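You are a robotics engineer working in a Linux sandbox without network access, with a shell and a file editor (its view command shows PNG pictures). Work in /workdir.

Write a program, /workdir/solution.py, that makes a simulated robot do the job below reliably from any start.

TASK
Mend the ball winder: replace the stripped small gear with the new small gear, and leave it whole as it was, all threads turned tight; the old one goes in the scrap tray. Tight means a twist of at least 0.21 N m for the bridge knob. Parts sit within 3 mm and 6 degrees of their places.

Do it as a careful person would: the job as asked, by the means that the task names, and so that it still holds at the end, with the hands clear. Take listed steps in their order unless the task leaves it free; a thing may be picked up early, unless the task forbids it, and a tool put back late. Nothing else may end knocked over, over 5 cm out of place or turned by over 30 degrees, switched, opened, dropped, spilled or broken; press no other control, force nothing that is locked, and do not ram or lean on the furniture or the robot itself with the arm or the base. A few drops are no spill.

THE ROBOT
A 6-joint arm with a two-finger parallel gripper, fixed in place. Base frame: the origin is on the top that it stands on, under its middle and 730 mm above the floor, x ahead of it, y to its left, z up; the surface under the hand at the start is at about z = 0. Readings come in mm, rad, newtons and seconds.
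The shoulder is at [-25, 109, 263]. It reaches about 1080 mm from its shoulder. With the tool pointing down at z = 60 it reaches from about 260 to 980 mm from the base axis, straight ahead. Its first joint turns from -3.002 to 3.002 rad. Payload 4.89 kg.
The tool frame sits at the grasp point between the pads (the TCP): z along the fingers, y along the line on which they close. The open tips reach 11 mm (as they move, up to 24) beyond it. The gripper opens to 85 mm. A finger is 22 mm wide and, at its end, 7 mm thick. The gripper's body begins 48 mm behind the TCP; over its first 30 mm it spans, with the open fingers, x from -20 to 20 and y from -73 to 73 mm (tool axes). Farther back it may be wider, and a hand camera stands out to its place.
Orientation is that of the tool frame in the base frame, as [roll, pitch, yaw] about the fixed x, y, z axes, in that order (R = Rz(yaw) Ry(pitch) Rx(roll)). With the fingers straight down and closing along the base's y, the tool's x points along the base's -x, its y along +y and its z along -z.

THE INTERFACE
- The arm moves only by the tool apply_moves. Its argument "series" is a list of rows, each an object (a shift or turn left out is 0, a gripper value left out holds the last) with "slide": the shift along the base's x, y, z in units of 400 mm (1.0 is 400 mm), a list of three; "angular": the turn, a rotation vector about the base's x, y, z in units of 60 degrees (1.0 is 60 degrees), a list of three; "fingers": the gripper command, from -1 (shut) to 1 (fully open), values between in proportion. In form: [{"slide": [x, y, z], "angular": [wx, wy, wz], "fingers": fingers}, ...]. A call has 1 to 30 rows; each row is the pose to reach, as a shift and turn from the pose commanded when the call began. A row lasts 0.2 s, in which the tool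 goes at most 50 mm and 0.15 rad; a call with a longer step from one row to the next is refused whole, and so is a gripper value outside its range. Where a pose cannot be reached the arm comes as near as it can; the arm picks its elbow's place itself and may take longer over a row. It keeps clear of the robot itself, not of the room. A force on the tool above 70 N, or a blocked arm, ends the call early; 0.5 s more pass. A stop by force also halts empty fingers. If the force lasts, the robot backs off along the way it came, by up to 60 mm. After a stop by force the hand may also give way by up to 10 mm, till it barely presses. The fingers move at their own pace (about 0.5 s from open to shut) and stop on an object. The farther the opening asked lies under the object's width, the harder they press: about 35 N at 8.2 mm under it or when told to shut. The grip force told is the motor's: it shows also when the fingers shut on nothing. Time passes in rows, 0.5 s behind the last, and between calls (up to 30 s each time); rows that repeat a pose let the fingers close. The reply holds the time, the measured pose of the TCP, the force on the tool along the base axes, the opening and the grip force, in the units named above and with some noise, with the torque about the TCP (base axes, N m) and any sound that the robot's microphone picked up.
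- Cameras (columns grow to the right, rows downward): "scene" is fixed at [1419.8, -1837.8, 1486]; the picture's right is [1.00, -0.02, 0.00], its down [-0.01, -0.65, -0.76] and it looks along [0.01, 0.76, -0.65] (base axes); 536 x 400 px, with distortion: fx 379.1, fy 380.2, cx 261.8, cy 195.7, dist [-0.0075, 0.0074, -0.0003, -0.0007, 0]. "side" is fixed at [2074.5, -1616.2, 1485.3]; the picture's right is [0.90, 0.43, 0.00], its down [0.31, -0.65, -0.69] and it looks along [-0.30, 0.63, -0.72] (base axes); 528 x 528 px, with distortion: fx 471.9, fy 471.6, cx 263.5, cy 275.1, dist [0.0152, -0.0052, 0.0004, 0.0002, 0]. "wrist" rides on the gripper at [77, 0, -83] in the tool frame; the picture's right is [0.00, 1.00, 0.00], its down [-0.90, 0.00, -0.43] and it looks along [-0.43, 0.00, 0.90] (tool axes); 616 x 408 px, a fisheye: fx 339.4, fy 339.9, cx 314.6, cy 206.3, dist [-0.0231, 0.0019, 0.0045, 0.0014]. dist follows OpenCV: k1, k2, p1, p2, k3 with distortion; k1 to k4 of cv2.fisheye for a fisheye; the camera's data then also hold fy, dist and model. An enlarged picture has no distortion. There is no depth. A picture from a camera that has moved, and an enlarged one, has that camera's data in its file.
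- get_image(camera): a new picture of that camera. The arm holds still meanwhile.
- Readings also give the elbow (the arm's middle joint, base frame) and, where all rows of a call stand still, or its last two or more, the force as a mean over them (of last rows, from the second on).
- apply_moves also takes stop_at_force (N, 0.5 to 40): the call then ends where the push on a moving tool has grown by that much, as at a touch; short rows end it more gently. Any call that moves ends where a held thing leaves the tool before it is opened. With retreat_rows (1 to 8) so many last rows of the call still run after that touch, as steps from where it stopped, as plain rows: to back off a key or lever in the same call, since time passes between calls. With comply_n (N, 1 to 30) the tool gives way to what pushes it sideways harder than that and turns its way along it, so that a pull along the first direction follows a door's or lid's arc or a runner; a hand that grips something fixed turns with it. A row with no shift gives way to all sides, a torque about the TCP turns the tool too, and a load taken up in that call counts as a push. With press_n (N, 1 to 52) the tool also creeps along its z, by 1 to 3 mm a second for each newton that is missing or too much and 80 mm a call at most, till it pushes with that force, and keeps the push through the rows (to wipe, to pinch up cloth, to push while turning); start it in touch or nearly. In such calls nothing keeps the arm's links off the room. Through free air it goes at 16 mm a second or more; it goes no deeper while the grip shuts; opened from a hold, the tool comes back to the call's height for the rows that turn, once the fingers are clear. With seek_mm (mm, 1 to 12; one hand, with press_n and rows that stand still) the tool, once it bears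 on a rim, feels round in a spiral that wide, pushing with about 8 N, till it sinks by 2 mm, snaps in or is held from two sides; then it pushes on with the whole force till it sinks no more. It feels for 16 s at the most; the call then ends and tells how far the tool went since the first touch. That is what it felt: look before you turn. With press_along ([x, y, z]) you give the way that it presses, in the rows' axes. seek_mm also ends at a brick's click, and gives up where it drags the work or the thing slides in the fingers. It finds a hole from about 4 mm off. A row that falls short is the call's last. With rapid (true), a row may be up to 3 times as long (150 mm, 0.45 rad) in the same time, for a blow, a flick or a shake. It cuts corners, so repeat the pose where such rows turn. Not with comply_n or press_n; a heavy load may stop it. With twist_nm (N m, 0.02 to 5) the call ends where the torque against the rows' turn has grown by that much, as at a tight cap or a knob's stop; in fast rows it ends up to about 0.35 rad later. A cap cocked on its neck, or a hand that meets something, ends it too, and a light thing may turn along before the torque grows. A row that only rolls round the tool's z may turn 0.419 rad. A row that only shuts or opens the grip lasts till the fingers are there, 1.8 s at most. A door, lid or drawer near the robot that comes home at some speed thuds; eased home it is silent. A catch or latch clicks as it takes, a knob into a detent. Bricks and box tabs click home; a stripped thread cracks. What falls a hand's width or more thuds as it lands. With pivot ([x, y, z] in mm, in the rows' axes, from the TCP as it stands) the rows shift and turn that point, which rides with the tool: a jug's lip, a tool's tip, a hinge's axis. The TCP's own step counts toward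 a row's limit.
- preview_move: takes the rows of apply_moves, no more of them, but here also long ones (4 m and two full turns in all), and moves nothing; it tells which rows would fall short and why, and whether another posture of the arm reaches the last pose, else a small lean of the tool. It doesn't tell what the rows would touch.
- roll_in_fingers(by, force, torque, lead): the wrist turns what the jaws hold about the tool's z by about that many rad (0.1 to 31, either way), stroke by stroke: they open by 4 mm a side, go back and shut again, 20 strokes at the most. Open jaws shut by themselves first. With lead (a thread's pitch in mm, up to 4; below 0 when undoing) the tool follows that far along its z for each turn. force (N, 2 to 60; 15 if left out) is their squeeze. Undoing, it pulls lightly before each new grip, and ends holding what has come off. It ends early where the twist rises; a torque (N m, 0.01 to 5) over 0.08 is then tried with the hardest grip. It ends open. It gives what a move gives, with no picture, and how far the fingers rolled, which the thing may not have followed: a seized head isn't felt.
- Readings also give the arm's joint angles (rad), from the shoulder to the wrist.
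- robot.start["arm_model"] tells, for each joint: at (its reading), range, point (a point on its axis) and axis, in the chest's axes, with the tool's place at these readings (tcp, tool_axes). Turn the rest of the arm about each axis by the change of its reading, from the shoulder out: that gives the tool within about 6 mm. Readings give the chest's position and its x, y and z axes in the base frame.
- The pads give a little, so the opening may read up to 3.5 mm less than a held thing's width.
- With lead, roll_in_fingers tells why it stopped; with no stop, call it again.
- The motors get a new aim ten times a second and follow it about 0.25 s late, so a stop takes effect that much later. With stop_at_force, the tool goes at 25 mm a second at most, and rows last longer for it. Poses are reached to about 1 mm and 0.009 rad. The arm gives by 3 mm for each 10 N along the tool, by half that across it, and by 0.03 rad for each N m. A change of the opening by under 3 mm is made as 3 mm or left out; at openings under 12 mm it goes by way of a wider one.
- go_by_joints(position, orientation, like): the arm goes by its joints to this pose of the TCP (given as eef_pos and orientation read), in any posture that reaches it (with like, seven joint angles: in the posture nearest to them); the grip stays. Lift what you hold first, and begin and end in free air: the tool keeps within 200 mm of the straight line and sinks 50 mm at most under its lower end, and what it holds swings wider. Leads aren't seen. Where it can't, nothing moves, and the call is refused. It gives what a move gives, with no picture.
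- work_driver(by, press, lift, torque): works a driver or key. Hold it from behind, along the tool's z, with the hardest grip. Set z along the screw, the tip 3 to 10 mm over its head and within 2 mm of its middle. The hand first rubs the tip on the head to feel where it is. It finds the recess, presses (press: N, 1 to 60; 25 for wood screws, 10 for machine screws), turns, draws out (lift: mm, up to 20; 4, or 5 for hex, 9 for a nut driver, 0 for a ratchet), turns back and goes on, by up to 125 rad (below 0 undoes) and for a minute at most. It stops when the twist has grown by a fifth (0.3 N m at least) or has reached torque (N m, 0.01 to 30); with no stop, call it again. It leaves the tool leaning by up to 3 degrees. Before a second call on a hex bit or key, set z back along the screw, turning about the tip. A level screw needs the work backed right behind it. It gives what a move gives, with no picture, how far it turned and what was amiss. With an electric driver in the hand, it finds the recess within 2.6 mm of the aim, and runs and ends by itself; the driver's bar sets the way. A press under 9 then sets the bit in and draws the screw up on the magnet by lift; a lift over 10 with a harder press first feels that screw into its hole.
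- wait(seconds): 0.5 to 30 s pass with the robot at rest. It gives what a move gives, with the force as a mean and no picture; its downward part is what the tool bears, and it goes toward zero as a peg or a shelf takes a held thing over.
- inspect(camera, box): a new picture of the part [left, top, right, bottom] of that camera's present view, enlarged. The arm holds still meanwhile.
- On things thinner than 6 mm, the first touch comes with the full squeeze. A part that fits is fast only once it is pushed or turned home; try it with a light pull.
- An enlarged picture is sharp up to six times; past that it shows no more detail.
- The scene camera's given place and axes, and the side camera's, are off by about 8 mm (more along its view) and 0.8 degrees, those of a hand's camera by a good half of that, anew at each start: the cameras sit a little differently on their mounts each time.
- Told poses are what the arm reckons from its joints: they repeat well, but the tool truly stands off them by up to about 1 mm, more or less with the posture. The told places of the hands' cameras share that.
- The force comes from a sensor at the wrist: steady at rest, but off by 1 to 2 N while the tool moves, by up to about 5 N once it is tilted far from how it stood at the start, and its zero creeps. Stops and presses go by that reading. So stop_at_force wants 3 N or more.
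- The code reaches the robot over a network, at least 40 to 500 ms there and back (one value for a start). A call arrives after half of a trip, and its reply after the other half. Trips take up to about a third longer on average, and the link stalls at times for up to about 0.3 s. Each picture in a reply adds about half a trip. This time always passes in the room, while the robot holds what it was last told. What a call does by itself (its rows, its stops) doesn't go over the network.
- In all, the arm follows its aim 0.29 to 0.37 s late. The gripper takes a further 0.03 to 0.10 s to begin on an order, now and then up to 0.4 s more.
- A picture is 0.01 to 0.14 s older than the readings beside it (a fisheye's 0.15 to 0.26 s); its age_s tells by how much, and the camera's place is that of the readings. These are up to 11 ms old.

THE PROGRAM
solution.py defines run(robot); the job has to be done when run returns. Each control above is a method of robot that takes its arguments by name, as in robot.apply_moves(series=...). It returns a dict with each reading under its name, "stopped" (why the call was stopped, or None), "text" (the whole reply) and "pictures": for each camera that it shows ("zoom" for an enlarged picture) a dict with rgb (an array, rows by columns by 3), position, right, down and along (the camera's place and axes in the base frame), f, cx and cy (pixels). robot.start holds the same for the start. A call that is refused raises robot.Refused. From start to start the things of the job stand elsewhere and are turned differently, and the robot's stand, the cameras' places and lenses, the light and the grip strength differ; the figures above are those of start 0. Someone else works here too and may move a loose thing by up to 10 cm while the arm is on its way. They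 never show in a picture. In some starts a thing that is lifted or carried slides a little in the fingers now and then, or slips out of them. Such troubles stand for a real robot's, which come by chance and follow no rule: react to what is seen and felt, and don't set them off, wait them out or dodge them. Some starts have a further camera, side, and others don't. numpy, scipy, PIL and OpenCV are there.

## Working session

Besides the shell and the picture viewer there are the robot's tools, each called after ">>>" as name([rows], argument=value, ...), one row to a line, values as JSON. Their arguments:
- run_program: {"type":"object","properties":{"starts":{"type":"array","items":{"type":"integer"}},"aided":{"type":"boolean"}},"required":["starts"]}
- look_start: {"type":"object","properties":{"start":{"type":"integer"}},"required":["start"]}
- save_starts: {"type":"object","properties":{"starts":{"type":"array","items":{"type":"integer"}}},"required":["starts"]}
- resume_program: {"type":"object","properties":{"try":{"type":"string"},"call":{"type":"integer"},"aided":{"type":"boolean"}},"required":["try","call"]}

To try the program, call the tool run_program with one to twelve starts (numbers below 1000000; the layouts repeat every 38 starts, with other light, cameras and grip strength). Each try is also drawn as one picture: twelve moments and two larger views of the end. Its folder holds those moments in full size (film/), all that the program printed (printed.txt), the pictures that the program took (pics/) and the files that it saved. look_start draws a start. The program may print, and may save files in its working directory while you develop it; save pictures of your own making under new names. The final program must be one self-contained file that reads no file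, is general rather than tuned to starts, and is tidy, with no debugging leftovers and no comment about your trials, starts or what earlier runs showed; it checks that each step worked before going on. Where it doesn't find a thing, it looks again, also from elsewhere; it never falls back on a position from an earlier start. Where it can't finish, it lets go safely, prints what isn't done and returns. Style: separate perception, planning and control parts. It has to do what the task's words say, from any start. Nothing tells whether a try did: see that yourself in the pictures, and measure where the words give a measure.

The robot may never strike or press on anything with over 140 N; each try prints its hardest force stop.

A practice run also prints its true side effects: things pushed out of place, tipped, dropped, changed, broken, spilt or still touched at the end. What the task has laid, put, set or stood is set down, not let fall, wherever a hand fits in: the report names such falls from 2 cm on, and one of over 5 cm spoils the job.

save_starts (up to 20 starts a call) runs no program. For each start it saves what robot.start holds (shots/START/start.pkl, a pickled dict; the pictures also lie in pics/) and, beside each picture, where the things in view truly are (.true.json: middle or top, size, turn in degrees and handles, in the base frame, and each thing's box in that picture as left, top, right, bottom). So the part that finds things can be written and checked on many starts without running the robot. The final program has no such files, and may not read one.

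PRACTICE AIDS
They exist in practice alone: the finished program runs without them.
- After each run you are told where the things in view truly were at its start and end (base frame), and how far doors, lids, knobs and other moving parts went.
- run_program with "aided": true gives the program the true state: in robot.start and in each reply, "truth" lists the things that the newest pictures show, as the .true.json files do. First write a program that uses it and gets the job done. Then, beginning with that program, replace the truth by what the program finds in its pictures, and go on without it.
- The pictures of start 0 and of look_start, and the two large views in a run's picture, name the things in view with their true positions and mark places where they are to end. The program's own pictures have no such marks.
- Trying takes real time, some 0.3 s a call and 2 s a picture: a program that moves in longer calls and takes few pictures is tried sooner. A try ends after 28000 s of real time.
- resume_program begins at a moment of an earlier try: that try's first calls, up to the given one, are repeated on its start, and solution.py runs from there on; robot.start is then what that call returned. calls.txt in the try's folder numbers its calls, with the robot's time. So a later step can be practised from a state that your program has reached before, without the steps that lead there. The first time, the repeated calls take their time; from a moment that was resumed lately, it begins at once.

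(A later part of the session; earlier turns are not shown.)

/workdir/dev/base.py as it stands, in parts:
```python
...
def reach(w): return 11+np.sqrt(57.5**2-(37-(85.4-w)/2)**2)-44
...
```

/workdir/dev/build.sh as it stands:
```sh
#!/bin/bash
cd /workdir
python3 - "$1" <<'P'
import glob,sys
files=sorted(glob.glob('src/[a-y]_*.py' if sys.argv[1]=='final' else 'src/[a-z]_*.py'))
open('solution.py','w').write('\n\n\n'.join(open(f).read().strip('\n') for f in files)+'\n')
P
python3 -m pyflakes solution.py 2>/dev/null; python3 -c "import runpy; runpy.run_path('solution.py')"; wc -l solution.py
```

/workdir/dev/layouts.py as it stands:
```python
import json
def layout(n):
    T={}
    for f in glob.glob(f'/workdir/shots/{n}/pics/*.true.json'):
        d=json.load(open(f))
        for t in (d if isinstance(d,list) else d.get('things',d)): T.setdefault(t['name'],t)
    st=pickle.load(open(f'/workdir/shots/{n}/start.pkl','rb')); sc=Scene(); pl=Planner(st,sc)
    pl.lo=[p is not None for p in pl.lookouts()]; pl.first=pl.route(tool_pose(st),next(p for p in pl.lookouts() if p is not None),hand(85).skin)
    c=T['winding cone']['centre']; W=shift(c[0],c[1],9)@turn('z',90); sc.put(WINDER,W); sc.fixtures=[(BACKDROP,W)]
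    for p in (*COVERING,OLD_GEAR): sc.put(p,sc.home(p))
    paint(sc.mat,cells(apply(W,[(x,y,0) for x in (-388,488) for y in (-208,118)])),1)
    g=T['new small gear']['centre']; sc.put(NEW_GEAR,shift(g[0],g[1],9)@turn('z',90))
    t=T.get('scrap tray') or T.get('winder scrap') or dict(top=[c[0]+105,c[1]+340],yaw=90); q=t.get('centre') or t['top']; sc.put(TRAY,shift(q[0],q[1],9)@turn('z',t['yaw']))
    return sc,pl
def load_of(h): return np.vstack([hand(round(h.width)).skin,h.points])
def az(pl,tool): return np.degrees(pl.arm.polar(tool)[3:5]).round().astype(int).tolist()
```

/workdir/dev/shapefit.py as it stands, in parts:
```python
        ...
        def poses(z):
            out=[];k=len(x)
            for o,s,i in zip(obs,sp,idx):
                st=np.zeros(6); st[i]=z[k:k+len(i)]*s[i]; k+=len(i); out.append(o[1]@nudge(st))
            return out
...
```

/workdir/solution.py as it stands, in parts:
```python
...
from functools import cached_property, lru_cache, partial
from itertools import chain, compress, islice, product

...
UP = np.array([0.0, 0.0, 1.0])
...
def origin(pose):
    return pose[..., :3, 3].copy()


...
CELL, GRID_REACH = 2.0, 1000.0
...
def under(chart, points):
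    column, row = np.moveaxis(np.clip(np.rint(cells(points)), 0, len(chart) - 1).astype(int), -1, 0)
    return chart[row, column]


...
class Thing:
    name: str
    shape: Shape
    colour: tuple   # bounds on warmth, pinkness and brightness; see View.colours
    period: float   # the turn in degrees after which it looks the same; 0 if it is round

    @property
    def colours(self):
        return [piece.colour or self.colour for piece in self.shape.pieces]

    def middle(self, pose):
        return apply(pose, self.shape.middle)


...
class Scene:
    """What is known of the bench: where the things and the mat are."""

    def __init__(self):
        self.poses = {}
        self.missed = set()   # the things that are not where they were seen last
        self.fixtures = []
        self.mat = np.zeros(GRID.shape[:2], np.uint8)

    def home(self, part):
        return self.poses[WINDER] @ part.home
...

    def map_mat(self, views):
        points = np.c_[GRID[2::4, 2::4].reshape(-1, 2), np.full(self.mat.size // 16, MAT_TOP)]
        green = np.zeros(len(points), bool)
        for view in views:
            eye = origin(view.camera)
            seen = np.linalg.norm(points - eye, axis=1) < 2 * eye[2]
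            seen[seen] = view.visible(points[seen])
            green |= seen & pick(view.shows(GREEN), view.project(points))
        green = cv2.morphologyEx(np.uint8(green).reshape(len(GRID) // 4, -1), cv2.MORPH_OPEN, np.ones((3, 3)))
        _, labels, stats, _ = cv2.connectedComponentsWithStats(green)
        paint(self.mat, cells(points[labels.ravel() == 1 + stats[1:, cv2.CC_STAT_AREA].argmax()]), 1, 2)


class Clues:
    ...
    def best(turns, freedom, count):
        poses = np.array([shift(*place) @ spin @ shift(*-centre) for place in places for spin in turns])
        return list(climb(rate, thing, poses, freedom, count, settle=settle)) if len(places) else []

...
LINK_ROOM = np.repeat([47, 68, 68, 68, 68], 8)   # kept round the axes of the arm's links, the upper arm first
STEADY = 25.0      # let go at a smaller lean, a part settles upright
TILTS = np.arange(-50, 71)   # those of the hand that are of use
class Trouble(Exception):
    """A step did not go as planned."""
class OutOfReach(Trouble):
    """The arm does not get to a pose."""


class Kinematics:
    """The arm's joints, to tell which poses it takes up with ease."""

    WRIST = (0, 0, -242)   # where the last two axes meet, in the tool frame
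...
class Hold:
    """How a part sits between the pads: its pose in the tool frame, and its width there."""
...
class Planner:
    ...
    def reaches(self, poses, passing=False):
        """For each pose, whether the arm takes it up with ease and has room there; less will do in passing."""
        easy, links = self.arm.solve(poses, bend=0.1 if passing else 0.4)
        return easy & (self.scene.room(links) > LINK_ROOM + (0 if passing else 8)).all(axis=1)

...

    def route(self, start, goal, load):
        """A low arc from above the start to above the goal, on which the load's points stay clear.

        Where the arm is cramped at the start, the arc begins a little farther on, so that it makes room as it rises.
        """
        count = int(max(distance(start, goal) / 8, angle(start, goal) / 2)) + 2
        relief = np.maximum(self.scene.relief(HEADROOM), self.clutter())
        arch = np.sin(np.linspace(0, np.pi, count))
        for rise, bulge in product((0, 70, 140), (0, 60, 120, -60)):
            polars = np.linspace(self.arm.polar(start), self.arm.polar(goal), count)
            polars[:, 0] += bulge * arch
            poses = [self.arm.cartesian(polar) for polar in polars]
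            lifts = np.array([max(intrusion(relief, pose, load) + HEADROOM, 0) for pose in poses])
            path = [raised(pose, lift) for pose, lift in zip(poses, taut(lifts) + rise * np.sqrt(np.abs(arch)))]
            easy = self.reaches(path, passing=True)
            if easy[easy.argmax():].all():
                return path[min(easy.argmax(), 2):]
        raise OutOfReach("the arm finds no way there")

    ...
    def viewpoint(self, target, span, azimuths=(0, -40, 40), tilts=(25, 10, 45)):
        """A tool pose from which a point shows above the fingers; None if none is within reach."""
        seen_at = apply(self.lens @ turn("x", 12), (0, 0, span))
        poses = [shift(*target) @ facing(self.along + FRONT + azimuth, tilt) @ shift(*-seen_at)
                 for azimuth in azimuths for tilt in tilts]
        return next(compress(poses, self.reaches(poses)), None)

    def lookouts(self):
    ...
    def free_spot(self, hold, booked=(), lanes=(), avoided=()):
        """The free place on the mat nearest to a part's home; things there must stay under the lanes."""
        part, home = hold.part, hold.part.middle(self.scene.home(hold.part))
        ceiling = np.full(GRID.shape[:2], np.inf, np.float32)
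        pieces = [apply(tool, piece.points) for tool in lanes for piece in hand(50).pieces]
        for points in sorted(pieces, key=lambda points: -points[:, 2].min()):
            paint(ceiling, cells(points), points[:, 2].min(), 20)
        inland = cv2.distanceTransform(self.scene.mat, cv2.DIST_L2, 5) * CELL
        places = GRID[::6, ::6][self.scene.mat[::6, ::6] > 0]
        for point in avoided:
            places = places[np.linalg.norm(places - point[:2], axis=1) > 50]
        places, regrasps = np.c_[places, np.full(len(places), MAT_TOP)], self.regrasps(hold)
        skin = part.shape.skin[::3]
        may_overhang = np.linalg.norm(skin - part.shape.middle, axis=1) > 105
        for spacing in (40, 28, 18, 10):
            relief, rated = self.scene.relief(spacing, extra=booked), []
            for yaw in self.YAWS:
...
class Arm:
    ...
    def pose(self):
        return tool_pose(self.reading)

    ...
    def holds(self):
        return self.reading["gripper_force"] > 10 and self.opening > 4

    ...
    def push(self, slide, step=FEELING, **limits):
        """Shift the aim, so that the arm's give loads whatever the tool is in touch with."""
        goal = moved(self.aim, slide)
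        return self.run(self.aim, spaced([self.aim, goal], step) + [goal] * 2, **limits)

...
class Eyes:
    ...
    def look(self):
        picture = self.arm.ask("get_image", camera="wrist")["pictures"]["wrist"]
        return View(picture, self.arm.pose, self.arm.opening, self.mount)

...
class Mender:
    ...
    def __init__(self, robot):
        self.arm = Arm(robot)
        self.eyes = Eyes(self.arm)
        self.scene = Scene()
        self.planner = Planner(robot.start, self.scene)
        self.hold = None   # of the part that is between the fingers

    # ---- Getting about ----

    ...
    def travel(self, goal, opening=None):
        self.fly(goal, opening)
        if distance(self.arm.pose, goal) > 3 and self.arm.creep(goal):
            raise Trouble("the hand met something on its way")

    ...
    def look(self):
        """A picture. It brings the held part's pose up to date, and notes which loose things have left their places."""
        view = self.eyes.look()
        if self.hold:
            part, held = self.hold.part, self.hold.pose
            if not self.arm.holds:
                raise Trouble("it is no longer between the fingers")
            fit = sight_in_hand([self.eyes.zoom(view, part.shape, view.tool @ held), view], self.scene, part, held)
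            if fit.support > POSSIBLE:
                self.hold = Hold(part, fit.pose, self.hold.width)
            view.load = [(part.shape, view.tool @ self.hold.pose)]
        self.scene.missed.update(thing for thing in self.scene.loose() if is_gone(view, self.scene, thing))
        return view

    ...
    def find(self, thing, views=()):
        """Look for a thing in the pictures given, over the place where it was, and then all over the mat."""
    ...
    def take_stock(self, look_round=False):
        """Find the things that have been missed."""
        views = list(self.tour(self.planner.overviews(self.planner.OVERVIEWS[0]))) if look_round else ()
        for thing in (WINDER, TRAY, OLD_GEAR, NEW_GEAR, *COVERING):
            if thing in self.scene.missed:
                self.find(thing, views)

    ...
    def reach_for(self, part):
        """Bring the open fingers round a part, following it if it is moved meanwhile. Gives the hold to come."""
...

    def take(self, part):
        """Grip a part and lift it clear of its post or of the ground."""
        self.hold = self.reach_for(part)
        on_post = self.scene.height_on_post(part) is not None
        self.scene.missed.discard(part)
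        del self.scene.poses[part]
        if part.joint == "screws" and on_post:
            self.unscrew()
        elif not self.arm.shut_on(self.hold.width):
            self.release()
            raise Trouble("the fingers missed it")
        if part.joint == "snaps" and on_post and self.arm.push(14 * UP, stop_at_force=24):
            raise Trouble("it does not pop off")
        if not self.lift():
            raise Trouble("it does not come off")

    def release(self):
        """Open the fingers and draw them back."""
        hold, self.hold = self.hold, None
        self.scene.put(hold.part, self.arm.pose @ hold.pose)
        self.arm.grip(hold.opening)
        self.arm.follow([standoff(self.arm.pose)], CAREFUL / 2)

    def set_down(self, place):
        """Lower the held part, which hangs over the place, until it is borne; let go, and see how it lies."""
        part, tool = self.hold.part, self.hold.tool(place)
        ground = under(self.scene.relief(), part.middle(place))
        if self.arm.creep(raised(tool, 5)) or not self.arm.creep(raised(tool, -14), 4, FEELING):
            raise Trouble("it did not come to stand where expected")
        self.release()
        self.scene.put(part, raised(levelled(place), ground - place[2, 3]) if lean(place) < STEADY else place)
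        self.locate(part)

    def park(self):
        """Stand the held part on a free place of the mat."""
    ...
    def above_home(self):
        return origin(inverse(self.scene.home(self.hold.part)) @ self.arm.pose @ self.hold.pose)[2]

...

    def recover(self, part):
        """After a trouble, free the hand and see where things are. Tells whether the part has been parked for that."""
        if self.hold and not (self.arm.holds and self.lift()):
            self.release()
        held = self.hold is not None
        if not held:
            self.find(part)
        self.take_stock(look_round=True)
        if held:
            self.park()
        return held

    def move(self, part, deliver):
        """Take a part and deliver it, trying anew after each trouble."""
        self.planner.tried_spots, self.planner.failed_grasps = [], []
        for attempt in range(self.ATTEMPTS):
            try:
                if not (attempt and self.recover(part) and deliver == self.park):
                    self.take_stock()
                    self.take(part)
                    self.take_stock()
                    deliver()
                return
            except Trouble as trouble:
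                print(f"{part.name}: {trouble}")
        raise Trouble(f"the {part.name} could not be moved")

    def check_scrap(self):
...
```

```bash
cd /workdir && cat > /tmp/e.py <<'E'
import glob
def rep(a,b,n=1):
    hits=[f for f in sorted(glob.glob('src/[a-y]_*.py')) if a in open(f).read()]
    assert len(hits)==1,(a,hits); s=open(hits[0]).read(); assert s.count(a)==n,(a,s.count(a)); open(hits[0],'w').write(s.replace(a,b))
# scene
rep('''    """What is known of the bench: where the things and the mat are."""
''','''    """What is known of the bench: where the things and the mat are, and what the hand holds."""
''')
rep('''        self.fixtures = []
''','''        self.hold = None      # of the part that is between the fingers
        self.fixtures = []
''')
rep('''    def map_mat(self, views):
''','''    def inland(self):
        """A map of how far each place lies inside the mat's edge; below 0 outside."""
        inside, outside = (cv2.distanceTransform(chart, cv2.DIST_L2, 5) for chart in (self.mat, 1 - self.mat))
        return CELL * (inside - outside)

    def map_mat(self, views):
''')
rep('''        inland = cv2.distanceTransform(self.scene.mat, cv2.DIST_L2, 5) * CELL
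''','''        inland = self.scene.inland()
''')
# planning
rep('''STEADY = 25.0 ''','''SHELTERED = 60.0   # a part that slips is safe so far inside the mat's edge
STEADY = 25.0 ''')
rep('''    """The arm does not get to a pose."""
''','''    """The arm does not get to a pose."""


class Obstacle(Trouble):
    """Something is where nothing was expected."""
''')
rep('''    def route(self, start, goal, load):
        """A low arc from above the start to above the goal, on which the load's points stay clear.

        Where the arm is cramped at the start, the arc begins a little farther on, so that it makes room as it rises.
        """
''','''    def shelter(self, poses):
        """For each tool pose, how far inside the mat's edge a held part hangs, as far as that matters."""
        inland = under(self.scene.inland(), origin(np.array(poses))) if self.scene.hold else np.inf
        return np.minimum(inland, np.full(len(poses), SHELTERED))

    def arcs(self, start, goal, load):
        """Arcs from above the start to above the goal, on which the load's points stay clear; the lowest first.

        At the outset the elbow may be close to the robot's post. The arcs then begin a little farther on,
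        so that the arm draws away from the post as it rises.
        """
''')
rep('''                return path[min(easy.argmax(), 2):]
        raise OutOfReach("the arm finds no way there")''','''                yield path if self.scene.poses else path[min(easy.argmax(), 6):]

    def route(self, start, goal, load):
        """The first arc that keeps a held part away from the mat's edge; else the one that does that best."""
        rated = []
        for path in self.arcs(start, goal, load):
            shelter = self.shelter(path)
            if shelter.min() > shelter[[0, -1]].min() - 10:
                return path
            rated.append((shelter.min(), path))
        if not rated:
            raise OutOfReach("the arm finds no way there")
        return max(rated, key=lambda entry: entry[0] // 10)[1]''')
rep('''        """A tool pose from which a point shows above the fingers; None if none is within reach."""
''','''        """A tool pose from which a point shows above the fingers; None if none is within reach and safe."""
''')
rep('''        return next(compress(poses, self.reaches(poses)), None)
''','''        merits = np.where(self.reaches(poses), self.shelter(poses), -np.inf)
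        return poses[merits.argmax()] if merits.max() > -15 else None
''')
rep('from itertools import chain, compress, islice, product','from itertools import chain, islice, product')
# control
rep('''        self.hold = None   # of the part that is between the fingers

''','''
    @property
    def hold(self):
        return self.scene.hold

''')
rep('''                self.hold = Hold(part, fit.pose, self.hold.width)''','''                self.scene.hold = Hold(part, fit.pose, self.hold.width)''')
rep('''        self.hold = self.reach_for(part)''','''        self.scene.hold = self.reach_for(part)''')
rep('''        hold, self.hold = self.hold, None''','''        hold, self.scene.hold = self.hold, None''')
rep('''raise Trouble("the hand met something on its way")''','''raise Obstacle("the hand met something on its way")''')
rep('''raise Trouble("it did not come to stand where expected")''','''raise Obstacle("it did not come to stand where expected")''')
rep('''        if part.joint == "snaps" and on_post and self.arm.push(14 * UP, stop_at_force=24):
            raise Trouble("it does not pop off")
''','''        if part.joint == "snaps" and on_post:
            self.pop_off()
''')
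rep('''    def take(self, part):
''','''    def pop_off(self):
        """Pull the gripped part out of its snap fit. If it stays behind, let go, so that it can be gripped anew."""
        self.arm.sounds = ""
        self.arm.push(14 * UP, stop_at_force=24)
        if "pop" not in self.arm.sounds:
            self.look()
            if self.above_home() < 7:
                self.release()
                raise Trouble("it does not pop off")

    def take(self, part):
''')
rep('''    def recover(self, part):''','''    def recover(self, part, trouble):''')
rep('''        if not held:
            self.find(part)
        self.take_stock(look_round=True)
        if held:
            self.park()
        return held
''','''        if held and isinstance(trouble, Obstacle):
            self.take_stock(look_round=True)
        if held:
            self.park()
        else:
            self.find(part)
        self.take_stock(look_round=True)
        return held
''')
rep('''        self.planner.tried_spots, self.planner.failed_grasps = [], []
        for attempt in range(self.ATTEMPTS):
            try:
                if not (attempt and self.recover(part) and deliver == self.park):''','''        self.planner.tried_spots, self.planner.failed_grasps, last_trouble = [], [], None
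        for _ in range(self.ATTEMPTS):
            try:
                if not (last_trouble and self.recover(part, last_trouble) and deliver == self.park):''')
rep('''                print(f"{part.name}: {trouble}")
''','''                print(f"{part.name}: {trouble}")
                last_trouble = trouble
''')
E
python3 /tmp/e.py && dev/build.sh final && awk 'length>120' solution.py; grep -n "self.hold *=\|compress" solution.py; cat dev/stress.py
```

```text
1935 solution.py
661:        self.hold = None      # of the part that is between the fingers
# stress.py SEED N : random layouts with noise; the whole plan with its routes
exec(open('/workdir/dev/lib.py').read()); exec(open('/workdir/dev/layouts.py').read())
rng=np.random.default_rng(int(sys.argv[1])); ims=[]
def jit(T,mm=0.7,deg=0.3): return shift(*rng.normal(0,mm,2),0)@T@turn('z',rng.normal(0,deg))
_fs=Planner.free_spot
def fs(s,hold,*a):
    try: return _fs(s,hold,*a)
    except Trouble: out.append('NOSPOT '+hold.part.name); raise
Planner.free_spot=fs
for k in range(int(sys.argv[2])):
    n=int(rng.integers(38)); sc,pl=layout(n); t0=time.time(); out=[]
    W=sc.poses[WINDER]; sc.mat[:]=0; sc.fixtures=[(BACKDROP,jit(W,3))]
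    paint(sc.mat,cells(apply(W,[(x,y,0) for x in (-383,483) for y in (-205,109)])),1)
    if k%2:
        relief=sc.relief(5,without=[NEW_GEAR]); inland=cv2.distanceTransform(sc.mat,cv2.DIST_L2,5)*CELL
        while True:
            a=rng.uniform(0,6.3); g=shift(*rng.uniform(40,100)*np.array([np.cos(a),np.sin(a),0]))@sc.poses[NEW_GEAR]
            P=apply(g,NEW_GEAR.shape.skin)
            if under(relief,P).max()<=9 and under(inland,P).min()>0: break
        sc.put(NEW_GEAR,g)
    sc.put(NEW_GEAR,sc.poses[NEW_GEAR]@turn('z',rng.uniform(0,360))); g=origin(sc.poses[NEW_GEAR])[:2].round()
    try:
        at=pl.first[-1]
        for p in COVERING:
            sc.put(WINDER,jit(W)); h=Hold.usual(p); a=h.tool(raised(sc.home(p),p.tips[0]+15-p.home[2,3]))
            pl.route(at,standoff(pl.grasp(p)[0]),hand(h.opening).skin)
            del sc.poses[p]
            spot=pl.parking(h); at=h.tool(raised(spot,18))
            pl.route(a,at,load_of(h)); pl.route(at,a,load_of(h))
            sc.put(p,jit(levelled(spot))); at=standoff(h.tool(spot))
            if p in (BRIDGE,PLATTER): out.append((*p.middle(spot)[:2].round().astype(int).tolist(),round(wrapped(heading(spot)-90))))
        p=OLD_GEAR; h=Hold.usual(OLD_GEAR); a=h.tool(raised(sc.home(OLD_GEAR),157)); pl.route(at,standoff(pl.grasp(p)[0]),hand(h.opening).skin); del sc.poses[OLD_GEAR]
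        place=pl.place_in_tray(h); pl.route(a,standoff(h.tool(raised(place,40))),load_of(h)); sc.put(OLD_GEAR,place)
        at=standoff(h.tool(place))
        for p in (NEW_GEAR,*COVERING[::-1]):
            tool,h=pl.grasp(p); pl.route(at,standoff(tool),hand(h.opening).skin)
            if not h.is_usual: out.append('PINCH '+p.name)
            if p is NEW_GEAR: R=sc.relief()[490:960,530:770].T
            del sc.poses[p]
            if not h.is_usual: pl.parking(h); h=Hold.usual(p)
            at=h.tool(raised(sc.home(p),p.tips[0]+15-p.home[2,3])@turn('z',130*(p.joint=='screws'))); pl.route(raised(tool,15),at,load_of(h)); sc.put(p,sc.home(p))
    except Trouble as e: out.append((e,p.name)); R=sc.relief()[490:960,530:770].T
    print(k,n,origin(W)[:2],g,'%.0fs'%(time.time()-t0),out,flush=True)
    ims.append(label(cv2.applyColorMap(np.uint8(np.clip(np.sqrt(R)*22,0,255)),cv2.COLORMAP_VIRIDIS)[:,:,::-1],str(k))); pickle.dump(ims,open(f'/tmp/stress{sys.argv[1]}.pk','wb'))
```

```bash
cd /workdir && ls src dev && wc -l src/*.py solution.py && cat dev/build.sh && cat src/z_debug.py && cat dev/stress.py && df -h . | tail -1
```

```text
dev:
b.sh
base.py
bench.py
bench2.py
benchshow.py
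benchsum.py
build.sh
cases.pk
cases.py
colourstats.py
drops.pk
droptest.py
e1.py
ed.py
ik.py
layouts.py
lg.sh
lib.py
mont.py
mount0.pkl
mount8.pkl
moves.py
multishow.py
noroom.py
noroom2.py
plantest.py
regress_find.py
regress_fit.py
regress_sum.py
scatter.py
shapefit.py
show.py
startfind.py
stress.py
sum.sh
t1.py
t2.py
t3.py
t4.py

src:
a_geometry.py
b_shapes.py
c_perception.py
d_scene.py
d_z_search.py
e_planning.py
f_control.py
g_job.py
z_debug.py
   278 src/a_geometry.py
   164 src/b_shapes.py
   213 src/c_perception.py
    80 src/d_scene.py
   243 src/d_z_search.py
   378 src/e_planning.py
   126 src/f_control.py
   457 src/g_job.py
    86 src/z_debug.py
  1935 solution.py
  3960 total
#!/bin/bash
cd /workdir
python3 - "$1" <<'P'
import glob,sys
files=sorted(glob.glob('src/[a-y]_*.py' if sys.argv[1]=='final' else 'src/[a-z]_*.py'))
open('solution.py','w').write('\n\n\n'.join(open(f).read().strip('\n') for f in files)+'\n')
P
python3 -m pyflakes solution.py 2>/dev/null; python3 -c "import runpy; runpy.run_path('solution.py')"; wc -l solution.py


# ---------------- development only ----------------
import pickle, time, traceback
np.set_printoptions(precision=1, suppress=True, linewidth=220)
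NAMES = {CAP: 'end cap', CONE: 'winding cone', PLATTER: 'platter', CRANK: 'winder crank', LEFT_KNOB: 'bridge knob', RIGHT_KNOB: 'bridge knob',
         BRIDGE: 'gear bridge', OLD_GEAR: 'stripped small gear', NEW_GEAR: 'new small gear', TRAY: 'winder scrap', WINDER: 'ball winder base'}
CENTRES = {CAP: (0, 0, 8), CONE: (0, 0, 42), PLATTER: (0, 0, 5), CRANK: (0, -22.5, 24.5), LEFT_KNOB: (0, 0, 9), RIGHT_KNOB: (0, 0, 9), BRIDGE: (56, 0, 5),
           OLD_GEAR: (0, 0, 18), NEW_GEAR: (0, 0, 18), TRAY: (0, 0, 4), WINDER: (45, 0, 83.5)}
class D: truth = []; n = 0; calls = 0; m = None; log = None; last = ''; clock = 0; quiet = 0
def log(*a):
    if not D.quiet: print(f'[{D.calls} {D.clock:.0f}s]', *a, file=D.log, flush=True)
def six(T): return np.r_[T[:3, 3], np.degrees(Rotation.from_matrix(T[:3, :3]).as_rotvec())]
def versus(thing, pose):
    c = apply(pose, CENTRES[thing])
    L = [t for t in D.truth if t['name'] in (NAMES[thing], thing.name)]
    if not L: return f'at {c} lean {lean(pose):.1f} (no truth)'
    t = min(L, key=lambda t: np.linalg.norm(c - (t.get('centre') or t['top'])))
    return f"at {c} err {c - (t.get('centre') or t['top'])} yaw {heading(pose):.1f}/{t['yaw']} lean {lean(pose):.1f}/{t.get('tilt')}"
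import os, re
START = int((re.findall(r'start(\d+)', os.getcwd()) or [0])[-1]); IR = np.random.default_rng(START)
D.carries = 0; D.drops = set(IR.choice(19, 3, replace=False).tolist()) if 5000 <= START < 6000 else set()
def inject(r, name, k):
    if not (name == 'apply_moves' and D.m.hold and len(k) == 1 and len(k['series']) > 7 and any(f.name == 'fly' for f in traceback.extract_stack())): return
    D.carries += 1
    if D.carries - 1 not in D.drops: return
    rows = [dict(x) for x in k['series']]; n = int(IR.integers(2, max(len(rows) - 4, 3)))
    rows = rows[:n + 3]; rows[n]['fingers'] = min(2 * (D.m.hold.width + 12) / 85 - 1, 1)
    r.apply_moves(series=rows); o = dict(r.apply_moves(series=[{}, {}, {'fingers': -1}, {}, {}]))
    o['stopped'] = 'stopped: the held thing left the tool'; log('INJECTED DROP', D.m.hold.part.name, n, len(k['series']))
    return o
class Spy:
    def __init__(s, r): s.r = r; s.start = r.start; s.Refused = r.Refused
    def __getattr__(s, name):
        def f(**k):
            o = inject(s.r, name, k) or getattr(s.r, name)(**k); D.calls += 1; D.clock = o.get('clock', D.clock)
            if o.get('pictures'): D.truth = o.get('truth') or []
            if name in ('apply_moves', 'roll_in_fingers', 'wait'):
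                opts = {a: b for a, b in k.items() if a != 'series'}
                log('    .', name[:5], len(k.get('series', ())), opts or '', 'p', np.array(o['eef_pos']), 'o', np.degrees(D.m.planner.arm.polar(tool_pose(o))[3:5]).round().astype(int), 'f', np.array(o.get('mean force') or o['ft_force']), 'tz', o['torque'][2], 'w', o['width'], o['gripper_force'], o.get('heard') or '', (o['stopped'] or '')[:90],
                    'REACH' if 'out of reach' in o['text'] else '')
            return o
        return f
def wrap(owner, name, after=None, before=None, quiet=0):
    old = getattr(owner, name) if not isinstance(owner, dict) else owner[name]
    def new(*a, **k):
        if before: before(*a, **k)
        D.quiet += quiet
        try: r = old(*a, **k)
        finally: D.quiet -= quiet
        if after: after(r, *a, **k)
        return r
    owner.__setitem__(name, new) if isinstance(owner, dict) else setattr(owner, name, new)
def state():
    m = D.m
    return dict(poses={t.name: p for t, p in m.scene.poses.items()}, part=m.hold and m.hold.part.name, held=m.hold and m.hold.pose, mount=m.eyes.mount,
                fixtures=[p for _, p in m.scene.fixtures[:1]], mat=np.packbits(m.scene.mat))
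def keep(v, *a):
    D.n += 1; D.last = f'v_{D.calls:04d}'
    pic = dict(jpg=cv2.imencode('.jpg', v.rgb, [1, 97, cv2.IMWRITE_JPEG_SAMPLING_FACTOR, cv2.IMWRITE_JPEG_SAMPLING_FACTOR_444])[1], told=v.told, focal=v.focal, centre=v.centre, fisheye=v.fisheye, tool=v.tool, opening=v.opening, truth=D.truth, **state())
    pic['mat'] = None if D.n != 20 else pic['mat']
    pickle.dump(pic, open(D.last + '.pk', 'wb'))
wrap(Eyes, 'look', keep); wrap(Eyes, 'zoom', keep)
G = globals()
wrap(G, 'sight', lambda r, views, scene, thing, guess: log('  sight', D.last, thing.name, f'{r.support:.2f}', 'moved', origin(r.pose) - origin(guess), versus(thing, r.pose)))
wrap(G, 'sight_on_post', lambda r, views, scene, thing, h=0: log('  onpost', D.last, thing.name, f'{r.support:.2f}', six(inverse(scene.home(thing)) @ r.pose), versus(thing, r.pose)))
wrap(G, 'sight_in_hand', lambda r, views, scene, thing, held: log('  inhand', D.last, thing.name, f'{r.support:.2f}', 'slid', six(shift(z=-15) @ r.pose @ inverse(held) @ shift(z=15)), versus(thing, views[0].tool @ r.pose)))
wrap(G, 'search', lambda r, views, scene, thing, *a, **k: views and log('  SEARCH', D.last, len(views), thing.name, f'{r.support:.2f}', versus(thing, r.pose)), quiet=1)
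wrap(G, 'is_gone', lambda r, view, scene, thing: r and log('  GONE', D.last, thing.name, versus(thing, scene.poses[thing])))
wrap(G, 'search_winder', lambda r, view: log('  winder', f'{r.support:.2f}', versus(WINDER, r.pose)), quiet=1)
wrap(G, 'calibrate', lambda r, views, *a: log('  calibrate', len(views), f'{r.support:.2f}', six(r.mount), versus(WINDER, r.pose)))
for name in ('take', 'park', 'scrap', 'put_on', 'recover', 'find', 'unscrew', 'screw_on', 'slide_on', 'withdraw'):
    wrap(Mender, name, before=lambda m, *a, name=name: log(name.upper(), *[getattr(x, 'name', x) for x in a[:1]], m.hold.part.name if m.hold else ''))
wrap(Mender, 'examine', before=lambda m, thing, guess: log('EXAMINE', thing.name, versus(thing, guess)))
wrap(Planner, 'parking', lambda r, p, hold: log('  spot', hold.part.name, origin(r), f'lean {lean(r):.0f} hand', np.degrees(p.arm.polar(hold.tool(r))[3:5])), quiet=1)
wrap(Planner, 'grasp', lambda r, p, part: log('  grasp', part.name, origin(r[0]), np.degrees(p.arm.polar(r[0])[3:5]), 'w', r[1].width, f'rest lean {lean(r[1].rest[0]):.0f}', 'usual' if r[1].is_usual else 'PINCH'))
_init = Trouble.__init__
def _trouble(s, *a): _init(s, *a); log('TROUBLE', *a, '<-', '/'.join(f.name for f in traceback.extract_stack()[-9:-1] if f.name != 'new'))
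Trouble.__init__ = _trouble
wrap(Mender, '__init__', lambda r, m, robot: setattr(D, 'm', m))
_run = run
def run(robot):
    D.log = open('log.txt', 'w'); t = time.process_time()
    try: _run(Spy(robot))
    except SystemExit: pass
    log('cpu', time.process_time() - t)
# stress.py SEED N : random layouts with noise; the whole plan with its routes
exec(open('/workdir/dev/lib.py').read()); exec(open('/workdir/dev/layouts.py').read())
rng=np.random.default_rng(int(sys.argv[1])); ims=[]
def jit(T,mm=0.7,deg=0.3): return shift(*rng.normal(0,mm,2),0)@T@turn('z',rng.normal(0,deg))
_fs=Planner.free_spot
def fs(s,hold,*a):
    try: return _fs(s,hold,*a)
    except Trouble: out.append('NOSPOT '+hold.part.name); raise
Planner.free_spot=fs
for k in range(int(sys.argv[2])):
    n=int(rng.integers(38)); sc,pl=layout(n); t0=time.time(); out=[]
    W=sc.poses[WINDER]; sc.mat[:]=0; sc.fixtures=[(BACKDROP,jit(W,3))]
    paint(sc.mat,cells(apply(W,[(x,y,0) for x in (-383,483) for y in (-205,109)])),1)
    if k%2:
        relief=sc.relief(5,without=[NEW_GEAR]); inland=cv2.distanceTransform(sc.mat,cv2.DIST_L2,5)*CELL
        while True:
            a=rng.uniform(0,6.3); g=shift(*rng.uniform(40,100)*np.array([np.cos(a),np.sin(a),0]))@sc.poses[NEW_GEAR]
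            P=apply(g,NEW_GEAR.shape.skin)
            if under(relief,P).max()<=9 and under(inland,P).min()>0: break
        sc.put(NEW_GEAR,g)
    sc.put(NEW_GEAR,sc.poses[NEW_GEAR]@turn('z',rng.uniform(0,360))); g=origin(sc.poses[NEW_GEAR])[:2].round()
    try:
        at=pl.first[-1]
        for p in COVERING:
            sc.put(WINDER,jit(W)); h=Hold.usual(p); a=h.tool(raised(sc.home(p),p.tips[0]+15-p.home[2,3]))
            pl.route(at,standoff(pl.grasp(p)[0]),hand(h.opening).skin)
            del sc.poses[p]
            spot=pl.parking(h); at=h.tool(raised(spot,18))
            pl.route(a,at,load_of(h)); pl.route(at,a,load_of(h))
            sc.put(p,jit(levelled(spot))); at=standoff(h.tool(spot))
            if p in (BRIDGE,PLATTER): out.append((*p.middle(spot)[:2].round().astype(int).tolist(),round(wrapped(heading(spot)-90))))
        p=OLD_GEAR; h=Hold.usual(OLD_GEAR); a=h.tool(raised(sc.home(OLD_GEAR),157)); pl.route(at,standoff(pl.grasp(p)[0]),hand(h.opening).skin); del sc.poses[OLD_GEAR]
        place=pl.place_in_tray(h); pl.route(a,standoff(h.tool(raised(place,40))),load_of(h)); sc.put(OLD_GEAR,place)
        at=standoff(h.tool(place))
        for p in (NEW_GEAR,*COVERING[::-1]):
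            tool,h=pl.grasp(p); pl.route(at,standoff(tool),hand(h.opening).skin)
            if not h.is_usual: out.append('PINCH '+p.name)
            if p is NEW_GEAR: R=sc.relief()[490:960,530:770].T
            del sc.poses[p]
            if not h.is_usual: pl.parking(h); h=Hold.usual(p)
            at=h.tool(raised(sc.home(p),p.tips[0]+15-p.home[2,3])@turn('z',130*(p.joint=='screws'))); pl.route(raised(tool,15),at,load_of(h)); sc.put(p,sc.home(p))
    except Trouble as e: out.append((e,p.name)); R=sc.relief()[490:960,530:770].T
    print(k,n,origin(W)[:2],g,'%.0fs'%(time.time()-t0),out,flush=True)
    ims.append(label(cv2.applyColorMap(np.uint8(np.clip(np.sqrt(R)*22,0,255)),cv2.COLORMAP_VIRIDIS)[:,:,::-1],str(k))); pickle.dump(ims,open(f'/tmp/stress{sys.argv[1]}.pk','wb'))
/dev/vda        252G  4.4G   77G   6% /
```

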